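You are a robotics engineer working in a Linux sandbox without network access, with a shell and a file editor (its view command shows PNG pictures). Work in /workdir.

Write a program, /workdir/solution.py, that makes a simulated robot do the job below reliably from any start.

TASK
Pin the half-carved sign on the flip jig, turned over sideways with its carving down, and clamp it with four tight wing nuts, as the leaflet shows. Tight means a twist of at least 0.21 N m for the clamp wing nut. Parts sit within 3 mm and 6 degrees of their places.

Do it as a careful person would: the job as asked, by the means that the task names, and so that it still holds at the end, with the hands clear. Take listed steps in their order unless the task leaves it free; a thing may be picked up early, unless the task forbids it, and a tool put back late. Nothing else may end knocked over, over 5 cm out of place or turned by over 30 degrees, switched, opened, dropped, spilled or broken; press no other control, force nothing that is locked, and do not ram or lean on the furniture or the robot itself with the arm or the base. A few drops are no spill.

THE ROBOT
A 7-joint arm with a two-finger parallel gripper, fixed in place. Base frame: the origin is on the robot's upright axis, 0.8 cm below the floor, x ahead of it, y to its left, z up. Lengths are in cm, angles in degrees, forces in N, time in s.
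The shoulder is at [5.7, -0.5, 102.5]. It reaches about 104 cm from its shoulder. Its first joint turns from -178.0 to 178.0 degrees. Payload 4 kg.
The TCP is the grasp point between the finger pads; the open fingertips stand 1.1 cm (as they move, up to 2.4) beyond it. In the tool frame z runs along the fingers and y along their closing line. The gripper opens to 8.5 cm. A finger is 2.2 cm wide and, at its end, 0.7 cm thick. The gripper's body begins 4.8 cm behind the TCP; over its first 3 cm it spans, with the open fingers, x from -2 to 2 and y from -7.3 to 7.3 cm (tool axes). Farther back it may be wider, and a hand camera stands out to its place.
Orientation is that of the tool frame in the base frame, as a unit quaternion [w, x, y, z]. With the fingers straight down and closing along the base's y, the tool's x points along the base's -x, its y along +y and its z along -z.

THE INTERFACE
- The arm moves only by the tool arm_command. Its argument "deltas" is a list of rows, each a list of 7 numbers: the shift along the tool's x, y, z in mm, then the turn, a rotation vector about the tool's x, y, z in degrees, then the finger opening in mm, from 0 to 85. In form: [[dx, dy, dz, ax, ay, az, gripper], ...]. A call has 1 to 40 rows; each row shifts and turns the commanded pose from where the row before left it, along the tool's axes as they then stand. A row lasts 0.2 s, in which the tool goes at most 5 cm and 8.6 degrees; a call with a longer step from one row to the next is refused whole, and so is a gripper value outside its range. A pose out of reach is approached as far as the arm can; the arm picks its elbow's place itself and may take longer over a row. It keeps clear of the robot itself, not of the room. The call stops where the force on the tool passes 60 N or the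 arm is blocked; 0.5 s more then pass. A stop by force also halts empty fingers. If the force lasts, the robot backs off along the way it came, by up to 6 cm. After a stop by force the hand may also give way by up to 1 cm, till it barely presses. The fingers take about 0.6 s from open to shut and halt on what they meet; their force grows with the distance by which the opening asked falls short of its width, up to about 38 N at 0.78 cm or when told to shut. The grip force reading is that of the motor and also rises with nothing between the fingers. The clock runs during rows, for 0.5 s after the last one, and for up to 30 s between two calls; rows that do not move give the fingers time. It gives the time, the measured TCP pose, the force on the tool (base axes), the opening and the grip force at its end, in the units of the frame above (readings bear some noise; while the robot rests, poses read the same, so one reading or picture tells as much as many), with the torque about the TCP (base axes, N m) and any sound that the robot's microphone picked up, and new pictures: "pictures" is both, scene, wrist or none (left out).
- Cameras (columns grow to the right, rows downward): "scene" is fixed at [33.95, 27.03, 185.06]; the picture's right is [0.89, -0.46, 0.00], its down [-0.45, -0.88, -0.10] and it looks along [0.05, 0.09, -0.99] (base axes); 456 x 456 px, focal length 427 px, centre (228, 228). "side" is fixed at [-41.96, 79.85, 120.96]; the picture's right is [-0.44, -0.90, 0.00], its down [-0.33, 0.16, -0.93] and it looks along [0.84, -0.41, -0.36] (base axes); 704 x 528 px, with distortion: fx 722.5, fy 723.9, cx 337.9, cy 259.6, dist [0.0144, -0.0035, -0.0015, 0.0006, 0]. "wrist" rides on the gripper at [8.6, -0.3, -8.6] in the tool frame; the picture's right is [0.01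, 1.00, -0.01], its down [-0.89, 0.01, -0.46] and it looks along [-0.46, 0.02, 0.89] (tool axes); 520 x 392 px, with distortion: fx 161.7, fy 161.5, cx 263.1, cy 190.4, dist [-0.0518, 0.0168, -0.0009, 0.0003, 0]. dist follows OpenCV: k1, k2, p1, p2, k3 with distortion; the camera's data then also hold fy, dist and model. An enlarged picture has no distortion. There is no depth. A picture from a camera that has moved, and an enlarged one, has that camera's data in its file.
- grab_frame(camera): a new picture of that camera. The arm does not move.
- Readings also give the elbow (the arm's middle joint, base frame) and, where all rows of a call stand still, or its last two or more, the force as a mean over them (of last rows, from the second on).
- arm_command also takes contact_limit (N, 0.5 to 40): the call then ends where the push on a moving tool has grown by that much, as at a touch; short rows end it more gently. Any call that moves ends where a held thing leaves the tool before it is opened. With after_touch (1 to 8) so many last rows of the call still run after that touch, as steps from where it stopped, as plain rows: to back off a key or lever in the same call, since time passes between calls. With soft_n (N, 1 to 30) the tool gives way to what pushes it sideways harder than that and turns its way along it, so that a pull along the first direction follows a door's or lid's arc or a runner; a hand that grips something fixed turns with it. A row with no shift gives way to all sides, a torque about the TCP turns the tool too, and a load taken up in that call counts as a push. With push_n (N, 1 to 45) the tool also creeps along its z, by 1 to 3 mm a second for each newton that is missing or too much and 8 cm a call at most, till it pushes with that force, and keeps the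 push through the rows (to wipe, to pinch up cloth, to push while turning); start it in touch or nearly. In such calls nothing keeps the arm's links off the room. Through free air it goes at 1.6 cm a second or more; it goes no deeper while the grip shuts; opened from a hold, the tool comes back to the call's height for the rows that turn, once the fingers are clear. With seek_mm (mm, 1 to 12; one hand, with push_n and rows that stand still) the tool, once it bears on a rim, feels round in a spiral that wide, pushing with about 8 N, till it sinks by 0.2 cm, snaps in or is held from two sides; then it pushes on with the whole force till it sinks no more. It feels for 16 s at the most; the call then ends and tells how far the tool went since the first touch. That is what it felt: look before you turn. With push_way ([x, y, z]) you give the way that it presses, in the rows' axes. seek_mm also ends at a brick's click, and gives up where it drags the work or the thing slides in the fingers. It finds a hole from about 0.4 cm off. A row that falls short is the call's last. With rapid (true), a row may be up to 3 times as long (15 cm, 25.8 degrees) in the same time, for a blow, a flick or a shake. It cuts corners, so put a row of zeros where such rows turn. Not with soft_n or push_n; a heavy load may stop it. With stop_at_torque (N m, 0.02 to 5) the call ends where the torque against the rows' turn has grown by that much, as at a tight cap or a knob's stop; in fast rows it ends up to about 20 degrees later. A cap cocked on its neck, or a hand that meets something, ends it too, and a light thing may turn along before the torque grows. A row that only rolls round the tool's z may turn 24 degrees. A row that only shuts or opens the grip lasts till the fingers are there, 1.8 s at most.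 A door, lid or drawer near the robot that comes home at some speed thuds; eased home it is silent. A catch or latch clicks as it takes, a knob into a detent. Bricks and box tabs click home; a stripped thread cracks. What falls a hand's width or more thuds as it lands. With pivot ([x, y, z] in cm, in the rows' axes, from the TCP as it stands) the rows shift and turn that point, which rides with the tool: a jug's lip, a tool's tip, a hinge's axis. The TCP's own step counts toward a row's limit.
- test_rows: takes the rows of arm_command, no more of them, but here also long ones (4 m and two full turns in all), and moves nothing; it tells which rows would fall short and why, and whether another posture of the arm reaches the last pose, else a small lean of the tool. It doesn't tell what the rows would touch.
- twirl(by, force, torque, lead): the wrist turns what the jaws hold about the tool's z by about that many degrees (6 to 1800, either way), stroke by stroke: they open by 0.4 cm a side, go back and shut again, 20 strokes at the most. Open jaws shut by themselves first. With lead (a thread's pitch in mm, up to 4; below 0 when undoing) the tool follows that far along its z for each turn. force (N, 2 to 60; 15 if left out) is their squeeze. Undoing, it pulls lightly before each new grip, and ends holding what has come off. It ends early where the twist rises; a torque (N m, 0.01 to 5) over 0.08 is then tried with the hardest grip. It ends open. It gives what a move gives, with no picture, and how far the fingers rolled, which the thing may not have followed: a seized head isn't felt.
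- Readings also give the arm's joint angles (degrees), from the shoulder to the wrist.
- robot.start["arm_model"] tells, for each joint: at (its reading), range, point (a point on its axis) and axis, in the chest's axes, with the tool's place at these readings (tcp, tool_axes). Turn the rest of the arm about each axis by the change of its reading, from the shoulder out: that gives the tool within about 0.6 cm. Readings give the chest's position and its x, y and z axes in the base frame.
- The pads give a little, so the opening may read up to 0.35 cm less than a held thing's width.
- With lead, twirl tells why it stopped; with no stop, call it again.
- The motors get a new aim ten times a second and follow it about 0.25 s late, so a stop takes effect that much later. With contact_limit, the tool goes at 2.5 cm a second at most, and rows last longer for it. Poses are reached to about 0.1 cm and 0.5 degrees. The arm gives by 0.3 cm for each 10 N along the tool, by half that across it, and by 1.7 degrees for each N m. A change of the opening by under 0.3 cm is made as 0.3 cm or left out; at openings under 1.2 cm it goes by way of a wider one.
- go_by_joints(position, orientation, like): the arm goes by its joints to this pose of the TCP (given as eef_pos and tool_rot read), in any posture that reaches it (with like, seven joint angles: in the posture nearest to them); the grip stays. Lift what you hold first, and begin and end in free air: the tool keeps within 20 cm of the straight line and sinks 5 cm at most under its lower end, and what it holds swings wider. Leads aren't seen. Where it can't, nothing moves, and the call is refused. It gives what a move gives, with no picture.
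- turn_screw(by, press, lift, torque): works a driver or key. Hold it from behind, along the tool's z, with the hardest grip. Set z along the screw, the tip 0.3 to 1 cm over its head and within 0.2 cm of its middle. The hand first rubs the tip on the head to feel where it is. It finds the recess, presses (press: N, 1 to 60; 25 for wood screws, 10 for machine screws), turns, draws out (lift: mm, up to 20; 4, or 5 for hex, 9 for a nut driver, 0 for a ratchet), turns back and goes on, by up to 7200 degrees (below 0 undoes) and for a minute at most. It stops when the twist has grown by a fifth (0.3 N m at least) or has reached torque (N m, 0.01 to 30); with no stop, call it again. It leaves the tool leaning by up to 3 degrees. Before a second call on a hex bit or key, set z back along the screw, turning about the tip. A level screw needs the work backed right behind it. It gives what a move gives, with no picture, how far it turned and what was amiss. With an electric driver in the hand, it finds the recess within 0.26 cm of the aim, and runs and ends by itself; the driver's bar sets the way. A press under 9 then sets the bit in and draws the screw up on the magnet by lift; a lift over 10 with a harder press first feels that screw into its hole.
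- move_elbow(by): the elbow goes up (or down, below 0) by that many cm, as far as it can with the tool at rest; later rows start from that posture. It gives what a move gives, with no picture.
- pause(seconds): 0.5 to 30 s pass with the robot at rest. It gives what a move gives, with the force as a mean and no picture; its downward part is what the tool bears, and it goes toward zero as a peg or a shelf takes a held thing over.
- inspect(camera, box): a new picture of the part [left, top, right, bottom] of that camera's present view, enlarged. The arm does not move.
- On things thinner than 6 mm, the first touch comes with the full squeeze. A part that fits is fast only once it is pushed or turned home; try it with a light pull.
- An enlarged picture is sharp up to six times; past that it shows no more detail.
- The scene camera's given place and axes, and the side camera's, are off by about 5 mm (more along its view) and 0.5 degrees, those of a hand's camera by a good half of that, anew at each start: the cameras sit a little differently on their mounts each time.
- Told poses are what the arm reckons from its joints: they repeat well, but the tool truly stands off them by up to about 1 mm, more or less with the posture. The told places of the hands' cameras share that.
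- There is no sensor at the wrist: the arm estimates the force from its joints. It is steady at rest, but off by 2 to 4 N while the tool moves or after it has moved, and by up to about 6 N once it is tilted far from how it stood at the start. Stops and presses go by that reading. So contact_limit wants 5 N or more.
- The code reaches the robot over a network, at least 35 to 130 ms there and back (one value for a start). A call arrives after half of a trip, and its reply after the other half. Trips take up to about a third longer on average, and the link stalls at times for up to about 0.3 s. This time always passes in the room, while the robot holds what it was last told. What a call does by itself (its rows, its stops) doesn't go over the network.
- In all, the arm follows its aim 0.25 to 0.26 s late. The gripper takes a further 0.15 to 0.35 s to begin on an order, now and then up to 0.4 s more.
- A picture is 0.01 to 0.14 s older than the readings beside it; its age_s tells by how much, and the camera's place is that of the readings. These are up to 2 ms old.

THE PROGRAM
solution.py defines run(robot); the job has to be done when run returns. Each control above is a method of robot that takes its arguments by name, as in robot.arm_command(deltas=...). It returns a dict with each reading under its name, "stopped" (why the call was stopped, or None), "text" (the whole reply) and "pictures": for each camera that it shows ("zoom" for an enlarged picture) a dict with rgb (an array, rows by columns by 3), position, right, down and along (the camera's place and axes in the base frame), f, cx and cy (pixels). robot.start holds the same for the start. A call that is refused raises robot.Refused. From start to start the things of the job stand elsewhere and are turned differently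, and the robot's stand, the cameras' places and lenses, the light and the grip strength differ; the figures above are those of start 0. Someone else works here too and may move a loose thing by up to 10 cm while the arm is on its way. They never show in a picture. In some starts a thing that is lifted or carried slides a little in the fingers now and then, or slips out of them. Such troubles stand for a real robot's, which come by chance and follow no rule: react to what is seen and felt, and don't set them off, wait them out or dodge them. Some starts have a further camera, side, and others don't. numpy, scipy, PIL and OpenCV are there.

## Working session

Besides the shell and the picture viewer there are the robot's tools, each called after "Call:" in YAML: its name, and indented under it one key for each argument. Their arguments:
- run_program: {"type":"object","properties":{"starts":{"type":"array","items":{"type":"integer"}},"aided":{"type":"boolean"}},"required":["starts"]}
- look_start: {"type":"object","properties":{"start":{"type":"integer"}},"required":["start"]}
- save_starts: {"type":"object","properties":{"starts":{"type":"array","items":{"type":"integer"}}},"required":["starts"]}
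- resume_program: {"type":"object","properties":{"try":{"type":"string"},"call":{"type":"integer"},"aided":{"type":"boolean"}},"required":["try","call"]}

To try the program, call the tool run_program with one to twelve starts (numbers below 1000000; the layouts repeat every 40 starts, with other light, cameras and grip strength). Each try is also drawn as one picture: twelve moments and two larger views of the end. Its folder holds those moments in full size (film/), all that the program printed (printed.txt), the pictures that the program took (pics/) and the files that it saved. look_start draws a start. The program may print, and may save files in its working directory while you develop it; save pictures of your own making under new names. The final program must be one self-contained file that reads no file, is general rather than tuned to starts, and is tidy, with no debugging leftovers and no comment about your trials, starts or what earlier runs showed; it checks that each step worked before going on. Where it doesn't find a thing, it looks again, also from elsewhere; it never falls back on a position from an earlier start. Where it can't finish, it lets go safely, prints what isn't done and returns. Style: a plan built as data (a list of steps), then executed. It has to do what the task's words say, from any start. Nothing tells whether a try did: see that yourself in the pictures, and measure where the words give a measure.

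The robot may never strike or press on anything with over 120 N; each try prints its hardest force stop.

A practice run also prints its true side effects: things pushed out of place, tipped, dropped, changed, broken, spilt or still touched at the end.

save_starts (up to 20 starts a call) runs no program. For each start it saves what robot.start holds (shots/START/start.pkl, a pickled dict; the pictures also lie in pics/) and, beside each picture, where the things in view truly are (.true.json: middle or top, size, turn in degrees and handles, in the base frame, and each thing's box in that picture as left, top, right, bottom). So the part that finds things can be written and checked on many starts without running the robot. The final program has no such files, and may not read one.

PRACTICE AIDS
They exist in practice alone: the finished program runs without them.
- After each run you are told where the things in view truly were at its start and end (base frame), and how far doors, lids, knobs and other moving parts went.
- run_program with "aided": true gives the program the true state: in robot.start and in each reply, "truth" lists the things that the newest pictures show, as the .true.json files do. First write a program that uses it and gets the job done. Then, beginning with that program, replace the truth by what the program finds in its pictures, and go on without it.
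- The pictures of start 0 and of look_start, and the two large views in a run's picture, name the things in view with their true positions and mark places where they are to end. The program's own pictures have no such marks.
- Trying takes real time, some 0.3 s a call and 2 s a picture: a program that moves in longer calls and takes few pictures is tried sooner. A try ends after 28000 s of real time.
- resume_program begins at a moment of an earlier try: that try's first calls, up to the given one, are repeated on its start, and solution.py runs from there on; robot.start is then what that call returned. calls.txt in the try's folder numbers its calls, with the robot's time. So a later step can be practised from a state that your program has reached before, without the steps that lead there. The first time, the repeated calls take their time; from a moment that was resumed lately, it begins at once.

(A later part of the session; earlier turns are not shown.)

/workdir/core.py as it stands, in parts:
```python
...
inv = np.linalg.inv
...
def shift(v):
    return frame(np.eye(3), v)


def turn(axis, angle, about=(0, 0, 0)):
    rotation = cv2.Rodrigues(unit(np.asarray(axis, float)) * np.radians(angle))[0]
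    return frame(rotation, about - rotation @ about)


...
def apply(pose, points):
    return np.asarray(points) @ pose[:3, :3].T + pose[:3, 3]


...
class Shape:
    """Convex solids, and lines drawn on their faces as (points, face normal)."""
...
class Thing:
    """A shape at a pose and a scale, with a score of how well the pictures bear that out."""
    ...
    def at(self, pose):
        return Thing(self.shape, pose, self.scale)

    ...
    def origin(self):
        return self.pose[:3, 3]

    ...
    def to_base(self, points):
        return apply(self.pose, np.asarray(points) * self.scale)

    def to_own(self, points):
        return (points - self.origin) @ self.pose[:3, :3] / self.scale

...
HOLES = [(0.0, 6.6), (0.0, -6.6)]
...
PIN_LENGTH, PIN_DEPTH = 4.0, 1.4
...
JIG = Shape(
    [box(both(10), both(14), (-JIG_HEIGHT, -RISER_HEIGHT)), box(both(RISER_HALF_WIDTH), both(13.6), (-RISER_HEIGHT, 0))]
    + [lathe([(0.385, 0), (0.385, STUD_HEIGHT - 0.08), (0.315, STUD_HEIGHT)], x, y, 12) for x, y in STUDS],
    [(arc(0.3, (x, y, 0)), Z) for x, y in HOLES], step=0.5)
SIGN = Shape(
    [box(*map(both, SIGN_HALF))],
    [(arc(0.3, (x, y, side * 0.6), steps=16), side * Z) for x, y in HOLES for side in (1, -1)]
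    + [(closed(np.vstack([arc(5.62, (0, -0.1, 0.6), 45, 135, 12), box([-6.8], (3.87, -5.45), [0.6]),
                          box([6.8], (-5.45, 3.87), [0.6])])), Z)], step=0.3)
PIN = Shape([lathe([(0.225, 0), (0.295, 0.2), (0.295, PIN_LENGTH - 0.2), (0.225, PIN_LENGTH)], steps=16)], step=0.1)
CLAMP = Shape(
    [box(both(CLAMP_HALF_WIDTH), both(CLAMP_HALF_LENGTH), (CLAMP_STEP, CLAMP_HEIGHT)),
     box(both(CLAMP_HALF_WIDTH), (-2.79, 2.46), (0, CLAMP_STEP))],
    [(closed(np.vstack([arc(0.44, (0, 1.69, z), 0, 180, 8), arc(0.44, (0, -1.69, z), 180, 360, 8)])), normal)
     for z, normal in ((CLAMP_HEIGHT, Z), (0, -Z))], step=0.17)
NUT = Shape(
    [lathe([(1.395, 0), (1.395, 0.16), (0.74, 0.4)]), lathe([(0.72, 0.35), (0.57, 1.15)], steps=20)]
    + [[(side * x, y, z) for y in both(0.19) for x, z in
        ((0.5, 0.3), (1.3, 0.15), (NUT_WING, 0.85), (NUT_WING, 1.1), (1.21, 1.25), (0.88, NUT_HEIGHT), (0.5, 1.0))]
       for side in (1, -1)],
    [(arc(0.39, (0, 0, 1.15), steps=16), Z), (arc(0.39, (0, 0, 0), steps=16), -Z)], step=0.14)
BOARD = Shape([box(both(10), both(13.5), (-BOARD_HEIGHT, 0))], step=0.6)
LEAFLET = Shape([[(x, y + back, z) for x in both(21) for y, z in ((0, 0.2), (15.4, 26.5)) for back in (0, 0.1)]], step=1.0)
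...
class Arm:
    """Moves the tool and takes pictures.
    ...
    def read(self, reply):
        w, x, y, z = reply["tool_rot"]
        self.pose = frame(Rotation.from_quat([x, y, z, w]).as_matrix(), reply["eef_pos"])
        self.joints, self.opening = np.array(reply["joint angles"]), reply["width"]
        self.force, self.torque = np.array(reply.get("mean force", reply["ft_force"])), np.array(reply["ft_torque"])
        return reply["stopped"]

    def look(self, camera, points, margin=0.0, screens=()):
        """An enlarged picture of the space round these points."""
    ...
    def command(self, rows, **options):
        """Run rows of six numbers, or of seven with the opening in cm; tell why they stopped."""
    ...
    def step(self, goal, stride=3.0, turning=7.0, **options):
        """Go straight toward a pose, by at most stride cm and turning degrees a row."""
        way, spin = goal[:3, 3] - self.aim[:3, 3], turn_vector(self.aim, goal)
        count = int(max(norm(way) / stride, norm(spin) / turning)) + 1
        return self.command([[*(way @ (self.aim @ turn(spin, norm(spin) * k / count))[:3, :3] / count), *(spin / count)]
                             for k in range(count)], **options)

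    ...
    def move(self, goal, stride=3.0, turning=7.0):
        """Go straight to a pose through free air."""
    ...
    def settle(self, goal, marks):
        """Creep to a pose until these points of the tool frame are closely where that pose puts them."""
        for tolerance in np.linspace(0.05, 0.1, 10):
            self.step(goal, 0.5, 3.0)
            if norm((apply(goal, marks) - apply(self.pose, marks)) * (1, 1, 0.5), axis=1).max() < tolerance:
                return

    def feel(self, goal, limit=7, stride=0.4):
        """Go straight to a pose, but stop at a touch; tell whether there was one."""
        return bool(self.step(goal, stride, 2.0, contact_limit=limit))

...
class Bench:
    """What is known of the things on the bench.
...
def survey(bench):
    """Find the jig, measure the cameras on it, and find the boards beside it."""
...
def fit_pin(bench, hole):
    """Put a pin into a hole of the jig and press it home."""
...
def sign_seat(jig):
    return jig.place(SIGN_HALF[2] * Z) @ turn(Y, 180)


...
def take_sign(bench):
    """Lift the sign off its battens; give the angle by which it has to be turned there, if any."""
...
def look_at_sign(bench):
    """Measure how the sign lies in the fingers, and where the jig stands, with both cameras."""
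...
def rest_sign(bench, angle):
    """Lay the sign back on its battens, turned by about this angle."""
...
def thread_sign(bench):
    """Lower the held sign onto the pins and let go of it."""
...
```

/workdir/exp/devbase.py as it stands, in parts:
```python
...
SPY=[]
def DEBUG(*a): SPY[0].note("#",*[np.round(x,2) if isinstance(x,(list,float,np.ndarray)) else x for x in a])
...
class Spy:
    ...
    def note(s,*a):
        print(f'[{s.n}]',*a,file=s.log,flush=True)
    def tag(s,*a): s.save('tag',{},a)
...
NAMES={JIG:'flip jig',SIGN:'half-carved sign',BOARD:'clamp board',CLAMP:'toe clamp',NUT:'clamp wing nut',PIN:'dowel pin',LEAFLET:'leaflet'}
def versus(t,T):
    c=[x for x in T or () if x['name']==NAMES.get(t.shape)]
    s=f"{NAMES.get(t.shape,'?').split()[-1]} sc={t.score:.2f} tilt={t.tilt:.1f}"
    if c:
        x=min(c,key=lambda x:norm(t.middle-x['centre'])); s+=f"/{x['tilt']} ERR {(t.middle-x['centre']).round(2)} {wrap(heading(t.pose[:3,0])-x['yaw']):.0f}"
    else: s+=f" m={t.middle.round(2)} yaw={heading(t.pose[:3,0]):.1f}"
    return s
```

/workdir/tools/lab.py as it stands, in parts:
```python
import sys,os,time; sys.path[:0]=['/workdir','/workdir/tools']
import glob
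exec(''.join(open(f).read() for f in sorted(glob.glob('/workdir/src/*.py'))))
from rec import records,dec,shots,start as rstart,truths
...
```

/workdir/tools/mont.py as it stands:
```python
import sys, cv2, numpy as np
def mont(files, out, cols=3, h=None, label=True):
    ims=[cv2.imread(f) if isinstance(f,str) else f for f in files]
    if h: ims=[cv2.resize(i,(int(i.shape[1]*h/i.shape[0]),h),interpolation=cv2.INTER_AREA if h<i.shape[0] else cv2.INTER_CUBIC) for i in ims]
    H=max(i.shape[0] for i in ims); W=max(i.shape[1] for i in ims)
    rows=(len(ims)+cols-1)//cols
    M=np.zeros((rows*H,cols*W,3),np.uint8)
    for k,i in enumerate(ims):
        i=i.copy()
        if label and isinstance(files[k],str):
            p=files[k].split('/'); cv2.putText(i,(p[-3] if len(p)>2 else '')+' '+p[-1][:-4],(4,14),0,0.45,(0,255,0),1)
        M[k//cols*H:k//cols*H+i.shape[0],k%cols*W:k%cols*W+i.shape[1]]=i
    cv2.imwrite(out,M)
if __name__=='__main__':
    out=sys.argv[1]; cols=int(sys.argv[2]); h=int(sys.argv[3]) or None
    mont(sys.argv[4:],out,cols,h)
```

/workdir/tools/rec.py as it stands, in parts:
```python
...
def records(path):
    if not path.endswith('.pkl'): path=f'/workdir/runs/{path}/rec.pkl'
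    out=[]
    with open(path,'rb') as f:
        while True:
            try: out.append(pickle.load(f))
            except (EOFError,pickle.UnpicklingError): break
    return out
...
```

```bash
cd /workdir && cut -c1-700 runs/015_start19/log.txt; ls runs/015_start19/pics
```

```text
[1]    . arm 9  t=2.4/1 [48.06, 25.4, 104.09] F [0.4, -0.6, -1.7] M [-0.09, 0.05, 0.11] w 8.53 q [28, 26, -6, 74, 2, 80, 76]  
[2]    . arm 18  t=6.5/4 [11.45, 61.8, 99.96] F [1.0, -1.0, -0.3] M [0.17, 0.09, -0.04] w 8.53 q [83, 47, -5, 44, 4, 89, -2]  
[3]    . arm 2  t=7.5/4 [11.41, 61.83, 94.43] F [-0.3, -1.2, -1.1] M [0.2, -0.08, 0.02] w 8.53 q [82, 48, -6, 52, 4, 80, -2]  
[4] # would fall short: row 19, 20, 21, 22, 23, 24, 25, 26, 27, 28, 29, 30 (row 19: the arm would meet the robot's body; short by 2.7 cm and 3.0 degrees; another posture of the arm reaches the last pose)
[5]    . arm 1 {'contact_limit': 6} t=9.2/6 [8.61, 61.95, 94.48] F [0.8, 0.1, -1.3] M [0.04, 0.1, 0.13] w 8.03 q [85, 48, -6, 52, 4, 80, -2]  
[6]    . arm 1 {'contact_limit': 6} t=10.8/6 [5.95, 62.07, 94.48] F [-0.1, -0.2, -1.2] M [0.12, 0.02, 0.05] w 8.0 q [87, 48, -7, 52, 5, 80, -2]  
[7]    . arm 1 {'contact_limit': 6} t=12.5/7 [3.23, 61.95, 94.42] F [0.1, -0.8, -0.7] M [0.18, 0.04, 0.12] w 8.0 q [89, 48, -7, 52, 5, 80, -3]  
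[8]    . arm 1 {'contact_limit': 6} t=14.1/8 [0.53, 61.79, 94.42] F [0.7, -0.8, -1.1] M [0.13, 0.09, 0.07] w 8.0 q [92, 48, -8, 52, 6, 80, -3]  
[9]    . arm 1 {'contact_limit': 6} t=15.8/9 [-2.19, 61.49, 94.42] F [-0.2, 0.8, -0.2] M [-0.03, 0.03, 0.17] w 8.0 q [94, 48, -9, 52, 6, 80, -3]  
[10]    . arm 1 {'contact_limit': 6} t=18.2/11 [-4.86, 61.04, 94.42] F [0.8, 0.4, -1.4] M [0.01, 0.21, 0.02] w 8.0 q [96, 48, -9, 52, 7, 80, -4]  
[11]    . arm 1 {'contact_limit': 6} t=20.6/12 [-7.43, 60.56, 94.42] F [0.2, 0.7, -0.6] M [-0.22, -0.1, 0.18] w 8.0 q [99, 48, -8, 52, 6, 80, -3]  
[12]    . arm 1 {'contact_limit': 6} t=22.2/13 [-10.12, 59.9, 94.47] F [1.3, -0.6, -1.1] M [0.12, 0.1, 0.07] w 8.0 q [101, 48, -9, 52, 7, 80, -3]  
[13]    . arm 1 {'contact_limit': 6} t=23.9/14 [-12.71, 59.1, 94.45] F [0.7, 0.2, -0.6] M [-0.15, 0.11, 0.02] w 8.0 q [104, 48, -9, 52, 7, 80, -4]  
[14]    . arm 1 {'contact_limit': 6} t=25.5/15 [-15.24, 58.26, 94.47] F [0.2, -1.1, -0.9] M [0.15, 0.03, 0.05] w 8.0 q [106, 48, -10, 52, 7, 80, -4]  
[15]    . arm 1 {'contact_limit': 6} t=27.2/15 [-17.79, 57.3, 94.5] F [0.1, 0.1, -1.7] M [0.06, 0.03, 0.26] w 8.0 q [108, 48, -11, 52, 8, 80, -4]  
[16]    . arm 1 {'contact_limit': 6} t=28.8/16 [-20.2, 56.17, 94.5] F [-0.3, 0.7, -1.1] M [-0.21, -0.04, 0.1] w 8.0 q [110, 48, -11, 52, 8, 80, -4]  
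[17]    . arm 1 {'contact_limit': 6} t=30.5/17 [-22.66, 55.04, 94.5] F [-0.3, 0.7, -1.0] M [-0.17, -0.2, 0.05] w 8.0 q [111, 49, -17, 52, 13, 81, -7]  
[18]    . arm 1 {'contact_limit': 6} t=32.1/18 [-25.04, 53.66, 94.44] F [-0.2, 0.2, -0.8] M [0.1, 0.0, 0.03] w 8.0 q [111, 50, -24, 52, 18, 81, -9]  
[19]    . arm 1 {'contact_limit': 6} t=34.2/19 [-27.35, 52.29, 94.51] F [0.8, 0.6, -1.1] M [-0.04, 0.14, 0.08] w 8.0 q [111, 51, -32, 52, 24, 82, -12]  
[20]    . arm 1 {'contact_limit': 6} t=36.2/21 [-29.56, 50.79, 94.5] F [0.1, -0.4, -0.3] M [0.03, -0.13, 0.01] w 8.0 q [110, 53, -41, 52, 32, 84, -16]  
[21]    . arm 1 {'contact_limit': 6} t=38.3/22 [-31.76, 49.18, 94.44] F [1.1, 1.3, 0.4] M [-0.17, 0.09, 0.21] w 8.0 q [110, 56, -51, 51, 40, 87, -20]  
[22]    . arm 1 {'contact_limit': 6} t=40.6/23 [-33.84, 47.42, 94.49] F [-0.6, 0.8, -0.6] M [-0.2, -0.05, 0.05] w 8.0 q [109, 61, -67, 52, 54, 92, -25]  
[23]    . arm 1 {'contact_limit': 6} t=41.4/24 [-34.04, 47.34, 94.55] F [-0.3, 0.5, -1.2] M [-0.04, -0.1, 0.09] w 8.0 q [110, 61, -67, 51, 54, 92, -26]  {'out of reach, approached as far as the arm can': "row 1 (row 1: the arm would meet the robot's body; short by 2.5 cm and 2.0 degrees)"}
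[23] #  8.0
finger_force: 0.1
joint angles: [109.5, 60.7, -67.2, 51.3, 53.7, 92.3, -25.5]
elbow: [-5.2, 34.6, 123.6]
out of reach, approached as far as the arm can: row 1 (row 1: the arm would meet the robot's body; short by 2.5 cm and 2.0 degrees)
joints allow a turn about the tool's z of: [10.0, -200.0]
chest position: [-0.0, 0.01, 102.46]
chest axes: [[1.0, 0.0, 0.0], [0.0, 1.0, 0.0], [0.0, 0.0, 1.0]]
000_scene.json
000_scene.png
000_side.json
000_side.png
000_wrist.json
000_wrist.png
031_scene.json
031_scene.png
```

```bash
cd /workdir && cat >> exp/devbase.py <<'E'
SHAPES=dict(JIG=JIG,SIGN=SIGN,BOARD=BOARD,CLAMP=CLAMP,NUT=NUT,PIN=PIN,LEAFLET=LEAFLET)
def dump(x):
    if isinstance(x,Shape): return ('S',next((k for k,v in SHAPES.items() if v is x),None) or [s.tolist() for s in x.solids])
    if isinstance(x,Thing): return ('T',dump(x.shape),x.pose.tolist(),float(x.scale),float(x.score))
    if isinstance(x,np.ndarray): return ('A',x.tolist())
    if isinstance(x,dict): return ('D',[(dump(k),dump(v)) for k,v in x.items()])
    if isinstance(x,(list,tuple,set)): return (type(x).__name__,[dump(v) for v in x])
    return ('V',x.item() if isinstance(x,np.generic) else x)
def load(x):
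    k=x[0]
    if k=='S': return SHAPES[x[1]] if isinstance(x[1],str) else Shape(x[1],step=2.0)
    if k=='T': t=Thing(load(x[1]),np.array(x[2]),x[3]); t.score=x[4]; return t
    if k=='A': return np.array(x[1])
    if k=='D': return {load(a):load(b) for a,b in x[1]}
    if k=='V': return x[1]
    return dict(list=list,tuple=tuple,set=set)[k](load(v) for v in x[1])
def checkpoint(b,name=''):
    a=b.arm; SPY[0].tag('state',dump(({k:v for k,v in vars(b).items() if k!='arm'},a.scene.fix,a.wrist.fix,a.asked_opening))); SPY[0].note('# STATE',name)
def restore(b,st):
    a=b.arm; d,a.scene.fix,a.wrist.fix,a.asked_opening=load(st); vars(b).update(d)
def report(b,*shapes):
    r=SPY[0]
    if r.truth is None: return
    for t in r.grab_frame(camera='scene')['truth']:
        if t['name'] in [NAMES[s] for s in shapes]: r.note('# TRUE',t['name'].split()[-1],t['centre'],t['yaw'],t['tilt'],'in jig',(b.jig.to_own(np.array(t['centre']))*b.scale).round(2))
E
cat > build.py <<'E'
import glob,sys
sys.path.append('/workdir/tools')
src=''.join(open(f).read() for f in sorted(glob.glob('/workdir/src/*.py')))
open('/workdir/core.py','w').write(src)
extra=''
for f in sys.argv[1:]:
    if ':' in f:
        from rec import records
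        run,n=f.split(':'); extra+='STATE='+repr([r[3][1] for r in records(run) if r[1]=='tag' and r[3][0]=='state' and r[0]<=int(n)][-1])+'\n'
    else: extra+=open(f).read()+'\n'
open('/workdir/solution.py','w').write(src.rstrip('\n')+'\n'+('\n\n'+extra if extra else ''))
E
cat > exp/t_sign.py <<'E'
def run(robot):
    r=Spy(robot); a=Arm(r); b=Bench(a)
    survey(b); checkpoint(b,'survey')
    for hole in HOLES:
        DEBUG('proud',fit_pin(b,hole)); checkpoint(b,'pin')
    report(b,PIN,JIG)
    for k in range(3):
        ang=take_sign(b); look_at_sign(b); report(b,SIGN); DEBUG(versus(b.held.at(a.pose@b.held.pose),r.truth)); checkpoint(b,'taken')
        if ang is None: break
        rest_sign(b,ang); report(b,SIGN)
    pose=thread_sign(b); report(b,SIGN); checkpoint(b,'over')
    t=a.feel(shift(1.3*Z)@pose,8,.12); DEBUG('touch',t,a.pose[:3,3]-pose[:3,3],a.force); report(b,SIGN,JIG); look_at_sign(b)
E
python3 build.py exp/devbase.py exp/t_sign.py
```

```text
(no output)
```

Call:
run_program:
  starts: [4,7]
  aided: true

```text
start 4: the program ran to its end; ended at 217 s after 177 calls; force stops 0; side effects: flip sign is still touched; picture: runs/016_start4/film.png
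truly, at the start (base frame, cm): flip jig middle [41.4, 38.4, 79.4], turned -54.0 degrees; half-carved sign middle [26.0, 65.4, 81.0], turned -152.0 degrees; dowel pin middle [46.5, 15.9, 77.6], turned -35.0 degrees; dowel pin middle [52.0, 7.9, 77.6], turned 18.0 degrees; toe clamp middle [51.6, 30.6, 76.5], turned -67.0 degrees; toe clamp middle [63.4, 14.0, 77.8], turned -72.0 degrees; toe clamp middle [77.0, 22.9, 76.2], turned 69.0 degrees; toe clamp middle [72.3, 17.6, 77.8], turned -17.0 degrees; clamp wing nut middle [43.0, 24.3, 75.6], turned -154.0 degrees; clamp wing nut middle [63.9, 25.4, 77.5], turned -85.0 degrees; clamp wing nut middle [67.7, 22.8, 77.5], turned 10.0 degrees; clamp wing nut middle [53.5, 3.5, 77.5], turned 62.0 degrees; clamp board middle [58.6, 18.3, 75.8], turned -56.0 degrees
truly, at the end (base frame, cm): flip jig middle [41.4, 38.4, 79.4], turned -54.0 degrees; half-carved sign middle [41.3, 38.4, 82.9], turned 126.0 degrees; dowel pin middle [47.1, 42.6, 81.6], turned -2.0 degrees; dowel pin middle [35.6, 34.3, 81.6], turned 54.0 degrees; toe clamp middle [51.6, 30.6, 76.5], turned -67.0 degrees; toe clamp middle [63.4, 14.0, 77.8], turned -72.0 degrees; toe clamp middle [77.0, 22.9, 76.2], turned 69.0 degrees; toe clamp middle [72.3, 17.6, 77.8], turned -17.0 degrees; clamp wing nut middle [43.0, 24.3, 75.6], turned -154.0 degrees; clamp wing nut middle [63.9, 25.4, 77.5], turned -85.0 degrees; clamp wing nut middle [67.7, 22.8, 77.5], turned 10.0 degrees; clamp wing nut middle [53.5, 3.5, 77.5], turned 62.0 degrees; batten board middle [28.1, 64.4, 77.6], turned -63.0 degrees; clamp board middle [58.6, 18.3, 75.8], turned -56.0 degrees; leaflet middle [70.3, 54.6, 88.2], turned -63.0 degrees

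start 7: the program ran to its end; ended at 294 s after 218 calls; force stops 0; side effects: flip sign is still touched; picture: runs/016_start7/film.png
truly, at the start (base frame, cm): flip jig middle [50.3, 28.3, 77.4], turned -46.0 degrees; half-carved sign middle [46.6, 56.6, 79.7], turned -55.0 degrees; dowel pin middle [57.0, 1.3, 75.8], turned 165.0 degrees; dowel pin middle [61.2, -6.0, 75.8], turned 125.0 degrees; toe clamp middle [69.3, 10.1, 75.9], turned -33.0 degrees; toe clamp middle [71.1, 1.2, 75.9], turned -109.0 degrees; toe clamp middle [84.3, 5.2, 74.3], turned 20.0 degrees; toe clamp middle [76.6, 5.0, 75.9], turned 78.0 degrees; clamp wing nut middle [58.5, -10.3, 74.0], turned -112.0 degrees; clamp wing nut middle [53.4, 4.2, 75.6], turned -127.0 degrees; clamp wing nut middle [68.7, -8.7, 74.7], turned 71.0 degrees; clamp wing nut middle [80.5, -7.8, 74.0], turned 65.0 degrees; clamp board middle [67.7, 2.6, 74.2], turned -60.0 degrees
truly, at the end (base frame, cm): flip jig middle [50.3, 28.3, 77.4], turned -46.0 degrees; half-carved sign middle [50.3, 28.4, 80.5], turned 135.0 degrees; dowel pin middle [54.7, 32.7, 79.3], turned -166.0 degrees; dowel pin middle [45.9, 24.0, 79.3], turned 157.0 degrees; toe clamp middle [69.3, 10.1, 75.9], turned -33.0 degrees; toe clamp middle [71.2, 1.2, 75.9], turned -109.0 degrees; toe clamp middle [84.3, 5.2, 74.3], turned 20.0 degrees; toe clamp middle [76.6, 5.0, 75.9], turned 78.0 degrees; clamp wing nut middle [58.5, -10.3, 74.0], turned -112.0 degrees; clamp wing nut middle [53.4, 4.2, 75.6], turned -127.0 degrees; clamp wing nut middle [68.7, -8.7, 74.7], turned 70.0 degrees; clamp wing nut middle [80.5, -7.8, 74.0], turned 65.0 degrees; batten board middle [46.7, 55.2, 76.3], turned -82.0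 degrees; clamp board middle [67.7, 2.6, 74.2], turned -60.0 degrees; leaflet middle [82.4, 44.0, 86.7], turned -63.0 degrees
```

```bash
cd /workdir && for s in 4 7; do grep -A1 '#' runs/016_start$s/log.txt | grep -v '   \. \|^--'; tail -2 runs/016_start$s/log.txt; done
```

```text
[29] # STATE survey
[91] # proud -0.1
[91] # STATE pin
[125] # proud -0.1
[125] # STATE pin
[126] # TRUE jig [41.4, 38.4, 79.4] -54.0 0 in jig [ 0.06  0.04 -1.61]
[126] # TRUE pin [47.1, 42.6, 81.6] -2.0 0 in jig [-0.02  7.12  0.59]
[126] # TRUE pin [35.6, 34.3, 81.6] 54.0 1 in jig [-0.   -7.06  0.59]
[147] # sign [0.84 0.91] moved [-0.07  0.23  0.  ] [-0.25 -0.86 -0.73] cam [ 0.22 -0.01 -0.  ] [-0.07  0.2   0.05]
[148] # TRUE sign [26.1, 65.3, 85.8] -153.0 1 in jig [-30.71   3.34   4.79]
[148] # sign sc=0.00 tilt=0.6/1 ERR [-0.1  -0.01  0.37] 0
[148] # STATE taken
[154] # jig [0.83 0.48] [-0.18 -0.17  0.  ]
[154] # sign [0.87 0.81] moved [ 0.18 -0.37  0.16] [-0.23  0.07  0.32] cam [ 0.02 -0.05 -0.06] [-0.22 -0.14 -0.06]
[154] # togo [[-0.24  0.16 -4.73]
 [-0.19  0.08 -4.68]]
[158] # jig [0.83 0.49] [-0.01 -0.    0.  ]
[158] # sign [0.88 0.81] moved [-0.04  0.04 -0.01] [-0.05  0.02 -0.07] cam [ 0.05 -0.07 -0.06] [-0.28 -0.17 -0.03]
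[158] # togo [[-0.03 -0.09 -3.61]
 [-0.06 -0.05 -3.61]]
[168] # jig [0.83 0.48] [-0. -0.  0.]
[168] # sign [0.88 0.82] moved [ 0.01  0.   -0.03] [0.02 0.15 0.03] cam [ 0.03 -0.06 -0.05] [-0.27 -0.17  0.02]
[168] # togo [[ 0.02 -0.04 -3.13]
 [-0.01 -0.01 -3.13]]
[173] # TRUE sign [41.3, 38.4, 84.6] 126.0 180 in jig [-0.03  0.21  3.59]
[173] # STATE over
[174] # touch False [0.   0.01 1.28] [0.2 1.6 2.4]
[175] # TRUE jig [41.4, 38.4, 79.4] -54.0 0 in jig [ 0.03  0.29 -1.61]
[175] # TRUE sign [41.3, 38.4, 82.9] 126.0 180 in jig [-0.03  0.21  1.89]
[177] # jig [0.83 0.47] [0. 0. 0.]
[177] # sign [0.89 0.76] moved [0.02 0.06 0.  ] [0.08 0.14 0.09] cam [ 0.03 -0.06 -0.04] [-0.21 -0.1   0.1 ]
[177] # jig [0.83 0.47] [0. 0. 0.]
[177] # sign [0.89 0.76] moved [0.02 0.06 0.  ] [0.08 0.14 0.09] cam [ 0.03 -0.06 -0.04] [-0.21 -0.1   0.1 ]
[29] # STATE survey
[93] # proud -0.09
[93] # STATE pin
[128] # proud -0.1
[128] # STATE pin
[129] # TRUE jig [50.3, 28.3, 77.4] -46.0 0 in jig [-0.06 -0.01 -1.36]
[129] # TRUE pin [54.7, 32.7, 79.3] -166.0 1 in jig [-0.13  6.21  0.54]
[129] # TRUE pin [45.9, 24.0, 79.3] 157.0 2 in jig [-0.05 -6.17  0.54]
[146] # sign [0.93 0.84] moved [-0.04  0.08 -0.03] [-0.57  0.83 -0.07] cam [ 0.13 -0.06 -0.07] [ 0.08  0.05 -0.02]
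[147] # TRUE sign [46.6, 56.6, 84.0] -55.0 1 in jig [-22.88  17.12   5.24]
[147] # sign sc=0.00 tilt=1.1/1 ERR [0.16 0.08 0.17] -0
[147] # STATE taken
[155] # TRUE sign [46.7, 56.6, 79.7] -75.0 0 in jig [-22.81  17.19   0.94]
[169] # sign [0.95 0.88] moved [-0.11  0.08 -0.05] [-0.77 -0.28 -0.5 ] cam [ 0.12 -0.08  0.06] [-0.04  0.1   0.21]
[170] # TRUE sign [46.7, 56.6, 83.9] -76.0 1 in jig [-22.81  17.19   5.14]
[170] # sign sc=0.00 tilt=0.5/1 ERR [ 0.13 -0.01  0.37] 0
[170] # STATE taken
[178] # TRUE sign [46.8, 56.7, 79.7] -126.0 0 in jig [-22.82  17.33   0.94]
[195] # sign [0.88 0.78] moved [-0.04  0.17  0.02] [-0.85 -1.39  0.26] cam [-0.1  -0.    0.11] [-0.03  0.06  0.23]
[196] # TRUE sign [46.8, 56.8, 84.0] -126.0 1 in jig [-22.89  17.4    5.24]
[196] # sign sc=0.00 tilt=1.1/1 ERR [0.15 0.09 0.24] -0
[196] # STATE taken
[202] # jig [0.83 0.77] [0.04 0.11 0.  ]
[202] # sign [0.95 0.74] moved [ 0.38 -0.1  -0.11] [ 0.67  0.4  -0.22] cam [-0.06 -0.2  -0.06] [ 0.07 -0.02  0.06]
[202] # togo [[-0.01 -0.39 -3.78]
 [-0.06 -0.34 -3.9 ]]
[207] # jig [0.84 0.78] [ 0. -0.  0.]
[207] # sign [0.95 0.72] moved [ 0.03 -0.01 -0.01] [-0.16  0.16 -0.03] cam [-0.08 -0.18 -0.06] [ 0.09 -0.01  0.07]
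[207] # togo [[ 0.04 -0.08 -3.21]
 [ 0.   -0.04 -3.18]]
[212] # jig [0.84 0.78] [ 0. -0.  0.]
[212] # sign [0.95 0.69] moved [-0.01 -0.03 -0.01] [0.12 0.15 0.06] cam [-0.07 -0.17 -0.06] [0.12 0.04 0.07]
[212] # togo [[ 0.01  0.04 -2.68]
 [ 0.05  0.   -2.73]]
[214] # TRUE sign [50.3, 28.3, 81.9] 135.0 180 in jig [-0.01 -0.12  3.14]
[214] # STATE over
[215] # touch False [0.02 0.04 1.21] [ 2.1  5.4 -2.9]
[216] # TRUE jig [50.3, 28.3, 77.4] -46.0 0 in jig [-0.01 -0.12 -1.36]
[216] # TRUE sign [50.3, 28.4, 80.5] 135.0 180 in jig [-0.08 -0.05  1.74]
[218] # jig [0.85 0.77] [0. 0. 0.]
[218] # sign [0.94 0.71] moved [-0.03  0.01  0.01] [0.12 0.15 0.06] cam [-0.06 -0.2  -0.06] [0.11 0.04 0.02]
[218] # jig [0.85 0.77] [0. 0. 0.]
[218] # sign [0.94 0.71] moved [-0.03  0.01  0.01] [0.12 0.15 0.06] cam [-0.06 -0.2  -0.06] [0.11 0.04 0.02]
```

```bash
cd /workdir && cat > exp/t_cap.py <<'E'
def run(robot):
    r=Spy(robot); a=Arm(r); b=Bench(a); restore(b,STATE)
    pose=sign_seat(b.jig)@inv(b.held.pose); top=(PIN_LENGTH-PIN_DEPTH)*b.scale; H=b.held.to_base([(*h,0) for h in HOLES]); R=b.jig.pose[:3,:3]
    def rel(): return ((apply(a.pose,H)-apply(pose,H))@R-top*Z).round(2).tolist()
    c=sign_seat(b.jig)[:3,3]-.6*Z
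    for dx,dy,pitch in ((0,0,3),(0,0,6),(.12,0,0),(-.12,0,0),(0,.12,0),(0,-.12,0),(.2,0,0),(-.2,0,0),(0,.2,0),(0,-.2,0),(0,0,10)):
        p=shift(R@(dx,dy,0))@turn(np.cross(Z,pose[:3,2]),pitch,c)@pose
        h=shift((top+.3+pitch*.09)*Z)@p
        a.settle(h,H); s0=rel()
        t=a.feel(shift((top-1.3)*Z)@p,6,.12)
        r.note('#',dx,dy,pitch,'from',s0,'to',rel(),t,a.force)
        a.step(h,.3)
    report(b,SIGN,JIG,PIN); look_at_sign(b)
E
python3 build.py exp/devbase.py 016_start4:173 exp/t_cap.py; ls runs/016_start4/pics | tail -8; python3 tools/mont.py view/m.png 3 400 $(ls runs/016_start4/pics/*zoom.png | tail -4 | head -2) runs/016_start4/film/$(ls runs/016_start4/film | tail -1)
```

```text
200_scene.json
200_scene.png
202_scene.json
202_scene.png
203_zoom.json
203_zoom.png
204_zoom.json
204_zoom.png
```

View /workdir/view/m.png

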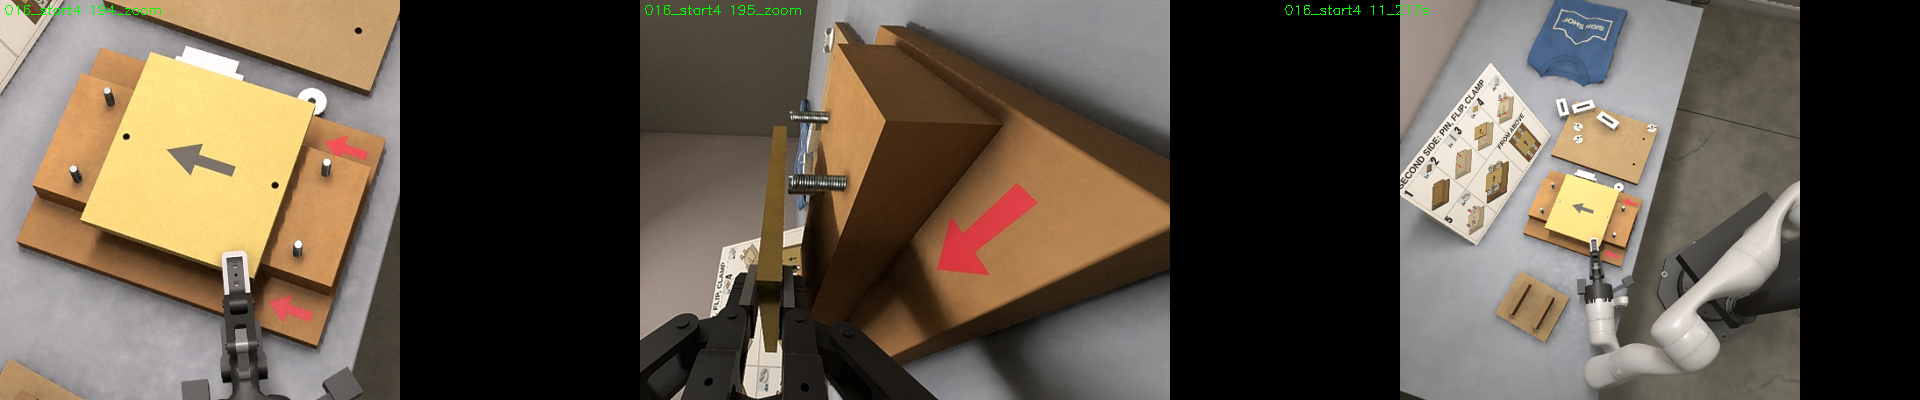

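Call:
resume_program:
  try: "016_start4"
  call: 173
  aided: true

```text
start 4: the program ran to its end; ended at 302 s after 85 calls; force stops 0; side effects: flip sign is still touched; picture: runs/017_start4/film.png
truly, at the start (base frame, cm): flip jig middle [41.4, 38.4, 79.4], turned -54.0 degrees; half-carved sign middle [26.0, 65.4, 81.0], turned -152.0 degrees; dowel pin middle [46.5, 15.9, 77.6], turned -35.0 degrees; dowel pin middle [52.0, 7.9, 77.6], turned 18.0 degrees; toe clamp middle [51.6, 30.6, 76.5], turned -67.0 degrees; toe clamp middle [63.4, 14.0, 77.8], turned -72.0 degrees; toe clamp middle [77.0, 22.9, 76.2], turned 69.0 degrees; toe clamp middle [72.3, 17.6, 77.8], turned -17.0 degrees; clamp wing nut middle [43.0, 24.3, 75.6], turned -154.0 degrees; clamp wing nut middle [63.9, 25.4, 77.5], turned -85.0 degrees; clamp wing nut middle [67.7, 22.8, 77.5], turned 10.0 degrees; clamp wing nut middle [53.5, 3.5, 77.5], turned 62.0 degrees; clamp board middle [58.6, 18.3, 75.8], turned -56.0 degrees
truly, at the end (base frame, cm): flip jig middle [41.0, 38.6, 79.4], turned -53.0 degrees; half-carved sign middle [41.3, 38.2, 85.3], turned 124.0 degrees; dowel pin middle [46.8, 42.8, 81.7], turned 5.0 degrees; dowel pin middle [35.4, 34.3, 81.6], turned 55.0 degrees; toe clamp middle [51.6, 30.6, 76.5], turned -67.0 degrees; toe clamp middle [63.4, 14.0, 77.8], turned -72.0 degrees; toe clamp middle [77.0, 22.9, 76.2], turned 69.0 degrees; toe clamp middle [72.3, 17.6, 77.8], turned -17.0 degrees; clamp wing nut middle [43.0, 24.3, 75.6], turned -154.0 degrees; clamp wing nut middle [63.9, 25.4, 77.5], turned -85.0 degrees; clamp wing nut middle [67.7, 22.8, 77.5], turned 10.0 degrees; clamp wing nut middle [53.5, 3.5, 77.5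], turned 62.0 degrees; batten board middle [28.1, 64.4, 77.6], turned -63.0 degrees; clamp board middle [58.6, 18.3, 75.8], turned -56.0 degrees; leaflet middle [70.3, 54.6, 88.2], turned -63.0 degrees
```

```bash
cd /workdir && grep '#' runs/017_start4/log.txt
```

```text
[8] # 0 0 3 from [[-0.04, 0.03, 0.38], [0.01, 0.04, 0.73]] to [[0.01, 0.05, -1.18], [0.06, 0.05, -1.06]] False [-4.2  3.8  5.9]
[20] # 0 0 6 from [[0.37, -0.18, 1.61], [0.19, -0.18, 1.7]] to [[0.3, -0.09, 0.11], [0.14, -0.09, 0.13]] True [-0.3  1.1  2.3]
[29] # 0.12 0 0 from [[0.05, 0.0, 0.31], [0.11, 0.0, 0.33]] to [[0.06, 0.01, 0.24], [0.07, 0.01, 0.03]] True [-1.7  1.2  2.3]
[38] # -0.12 0 0 from [[-0.11, -0.04, 0.23], [-0.12, -0.04, 0.27]] to [[-0.08, -0.05, 0.23], [-0.08, -0.05, 0.08]] True [-2.1  0.   0.5]
[44] # 0 0.12 0 from [[-0.03, 0.1, 0.21], [-0.05, 0.1, 0.3]] to [[-0.09, 0.13, 0.14], [-0.11, 0.13, -0.18]] True [-1.5  0.2  1.6]
[47] # 0 -0.12 0 from [[0.01, -0.12, 0.27], [0.03, -0.12, 0.34]] to [[0.04, -0.12, 0.18], [0.0, -0.12, 0.06]] True [-1.6  0.   1.4]
[52] # 0.2 0 0 from [[0.19, -0.03, 0.21], [0.21, -0.03, 0.3]] to [[0.17, -0.01, 0.19], [0.2, -0.01, 0.06]] True [-1.5  2.9  3.6]
[61] # -0.2 0 0 from [[-0.22, -0.01, 0.23], [-0.25, -0.01, 0.22]] to [[-0.19, -0.06, 0.24], [-0.24, -0.06, 0.05]] True [-1.   2.1  1.7]
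[68] # 0 0.2 0 from [[0.03, 0.16, 0.23], [-0.02, 0.16, 0.28]] to [[-0.02, 0.14, 0.17], [-0.05, 0.15, -0.14]] True [-0.2  2.2 -0.2]
[75] # 0 -0.2 0 from [[-0.03, -0.2, 0.32], [0.01, -0.2, 0.29]] to [[0.01, -0.15, 0.2], [0.05, -0.15, 0.06]] True [ 0.1 -0.2  4.4]
[81] # 0 0 10 from [[0.03, 0.06, 0.59], [0.13, 0.1, 1.66]] to [[0.11, -0.0, 0.19], [0.16, 0.02, 1.06]] True [-1.4  4.2  1.8]
[83] # TRUE jig [41.0, 38.6, 79.4] -53.0 0 in jig [-0.37  0.08 -1.61]
[83] # TRUE sign [41.2, 38.2, 85.3] 124.0 169 in jig [0.07 0.01 4.29]
[83] # TRUE pin [46.8, 42.8, 81.7] 5.0 3 in jig [-0.4   7.24  0.69]
[83] # TRUE pin [35.4, 34.3, 81.6] 55.0 2 in jig [-0.14 -6.97  0.59]
[85] # jig [0.82 0.62] [-0.34  0.16  0.  ]
[85] # sign [0.86 0.79] moved [0.2  0.01 0.05] [0.08 0.06 1.35] cam [-0.03 -0.01 -0.03] [-0.15 -0.03  0.07]
```

```bash
cd /workdir && cat > exp/t_cap.py <<'E'
def run(robot):
    global DEBUG
    r=Spy(robot); a=Arm(r); b=Bench(a); restore(b,STATE); DEBUG=lambda *a:0
    a.look(a.scene,b.stand.corners,1)
    for dx,dy,pitch,seek in ((.1,0,0,0),(-.1,0,0,0),(0,.1,0,0),(0,-.1,0,0),(.17,0,0,0),(-.17,0,0,0),(0,.17,0,0),(0,-.17,0,0),(.2,0,0,3),(0,-.2,0,3)):
        look_at_sign(b)
        pose=sign_seat(b.jig)@inv(b.held.pose); top=(PIN_LENGTH-PIN_DEPTH)*b.scale; H=b.held.to_base([(*h,0) for h in HOLES]); R=b.jig.pose[:3,:3]
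        def rel(): return ((apply(a.pose,H)-apply(pose,H))@R-top*Z).round(2).tolist()
        p=shift(R@(dx,dy,0))@pose
        h=shift((top+.3)*Z)@p
        a.settle(h,H); s0=rel()
        t=a.feel(shift((top-1.)*Z)@p,6,.12)
        r.note('#',dx,dy,'from',s0,'to',rel(),t,a.force,b.jig.origin[:2])
        if seek:
            t=a.command([[0]*6]*10,push_n=6,seek_mm=seek,push_way=(-a.pose[2,:3]).tolist()); r.note('# seek',rel(),t,a.force)
        a.step(shift((h[2,3]-a.pose[2,3])*Z)@a.pose,.3); a.move(h)
    report(b,SIGN,JIG,PIN)
E
python3 build.py exp/devbase.py 016_start4:173 exp/t_cap.py
```

```text
(no output)
```

Call:
resume_program:
  try: "016_start4"
  call: 173
  aided: true

```text
start 4: the program ran to its end; ended at 310 s after 90 calls; force stops 0; side effects: flip sign is still touched; picture: runs/018_start4/film.png
truly, at the start (base frame, cm): flip jig middle [41.4, 38.4, 79.4], turned -54.0 degrees; half-carved sign middle [26.0, 65.4, 81.0], turned -152.0 degrees; dowel pin middle [46.5, 15.9, 77.6], turned -35.0 degrees; dowel pin middle [52.0, 7.9, 77.6], turned 18.0 degrees; toe clamp middle [51.6, 30.6, 76.5], turned -67.0 degrees; toe clamp middle [63.4, 14.0, 77.8], turned -72.0 degrees; toe clamp middle [77.0, 22.9, 76.2], turned 69.0 degrees; toe clamp middle [72.3, 17.6, 77.8], turned -17.0 degrees; clamp wing nut middle [43.0, 24.3, 75.6], turned -154.0 degrees; clamp wing nut middle [63.9, 25.4, 77.5], turned -85.0 degrees; clamp wing nut middle [67.7, 22.8, 77.5], turned 10.0 degrees; clamp wing nut middle [53.5, 3.5, 77.5], turned 62.0 degrees; clamp board middle [58.6, 18.3, 75.8], turned -56.0 degrees
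truly, at the end (base frame, cm): flip jig middle [41.4, 38.4, 79.4], turned -54.0 degrees; half-carved sign middle [41.2, 38.3, 84.6], turned 126.0 degrees; dowel pin middle [35.6, 34.2, 81.6], turned 54.0 degrees; toe clamp middle [51.6, 30.6, 76.5], turned -67.0 degrees; toe clamp middle [63.4, 14.0, 77.8], turned -72.0 degrees; toe clamp middle [77.0, 22.9, 76.2], turned 69.0 degrees; toe clamp middle [72.3, 17.6, 77.8], turned -17.0 degrees; clamp wing nut middle [43.0, 24.3, 75.6], turned -154.0 degrees; clamp wing nut middle [63.9, 25.4, 77.5], turned -85.0 degrees; clamp wing nut middle [67.7, 22.8, 77.5], turned 10.0 degrees; clamp wing nut middle [53.5, 3.5, 77.5], turned 62.0 degrees; batten board middle [28.1, 64.4, 77.6], turned -63.0 degrees; clamp board middle [58.6, 18.3, 75.8], turned -56.0 degrees; leaflet middle [70.3, 54.6, 88.2], turned -63.0 degrees
```

```bash
cd /workdir && grep '#' runs/018_start4/log.txt; ls runs/018_start4/pics/*zoom.png | head -2; python3 tools/mont.py view/m.png 2 0 $(ls runs/018_start4/pics/*zoom.png | head -2)
```

```text
[11] # 0.1 0 from [[0.15, 0.02, 0.24], [0.13, 0.02, 0.24]] to [[-0.01, 0.02, -1.09], [0.04, 0.02, -1.06]] False [-2.5  2.7  2.2] [41.151 38.253]
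[17] # -0.1 0 from [[-0.1, -0.02, 0.34], [-0.06, -0.02, 0.28]] to [[-0.05, 0.04, -0.92], [-0.03, 0.04, -0.99]] True [-1.   1.6  2.1] [41.148 38.25 ]
[28] # 0 0.1 from [[-0.06, 0.13, 0.32], [-0.01, 0.13, 0.34]] to [[-0.04, 0.1, -1.0], [-0.01, 0.1, -0.99]] False [-3.3  1.7  1.5] [41.15  38.251]
[36] # 0 -0.1 from [[0.06, -0.09, 0.28], [0.03, -0.09, 0.29]] to [[-0.09, 0.04, -0.91], [0.01, 0.04, -0.99]] False [0.7 2.5 1.8] [41.149 38.251]
[44] # 0.17 0 from [[0.15, 0.01, 0.26], [0.22, 0.01, 0.29]] to [[0.04, 0.02, -0.98], [0.06, 0.02, -0.99]] False [-3.6  4.1  2.1] [41.148 38.249]
[51] # -0.17 0 from [[-0.18, 0.01, 0.29], [-0.15, 0.01, 0.31]] to [[-0.14, 0.0, 0.13], [-0.14, 0.0, 0.05]] True [-1.9  0.3  1.6] [41.15  38.251]
[57] # 0 0.17 from [[-0.03, 0.2, 0.29], [-0.01, 0.2, 0.3]] to [[-0.05, 0.18, 0.09], [-0.03, 0.18, 0.05]] True [-2.5  1.5  1.5] [41.148 38.25 ]
[69] # 0 -0.17 from [[0.05, -0.14, 0.23], [0.02, -0.14, 0.27]] to [[-0.03, -0.01, -0.08], [0.04, -0.01, -0.26]] True [-1.1  2.8  0.5] [41.149 38.25 ]
[75] # 0.2 0 from [[0.2, -0.03, 0.31], [0.17, -0.03, 0.29]] to [[0.07, -0.0, -0.7], [0.09, -0.0, -0.7]] True [-2.3  3.9  1.4] [41.15 38.25]
[76] # seek [[0.02, 0.05, -2.46], [0.03, 0.05, -2.61]] stopped in row 10: it sank and bears again, or is held from two sides; the commanded pose is now the measured one [-2.3   4.21  3.72]
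[86] # 0 -0.2 from [[0.05, -0.24, 0.33], [-0.02, -0.24, 0.35]] to [[-0.03, -0.16, 0.04], [0.01, -0.16, 0.01]] True [-2.5  3.1  2.5] [41.149 38.251]
[87] # seek [[-0.01, 0.07, -2.76], [0.02, 0.07, -2.76]] stopped in row 10: it sank and bears again, or is held from two sides; the commanded pose is now the measured one [-1.78  3.    3.7 ]
[90] # TRUE jig [41.4, 38.4, 79.4] -54.0 0 in jig [ 0.03  0.29 -1.61]
[90] # TRUE sign [41.2, 38.3, 84.6] 126.0 180 in jig [-0.01  0.07  3.59]
[90] # TRUE pin [35.6, 34.2, 81.6] 54.0 2 in jig [ 0.05 -6.87  0.59]
runs/018_start4/pics/206_zoom.png
runs/018_start4/pics/207_zoom.png
```

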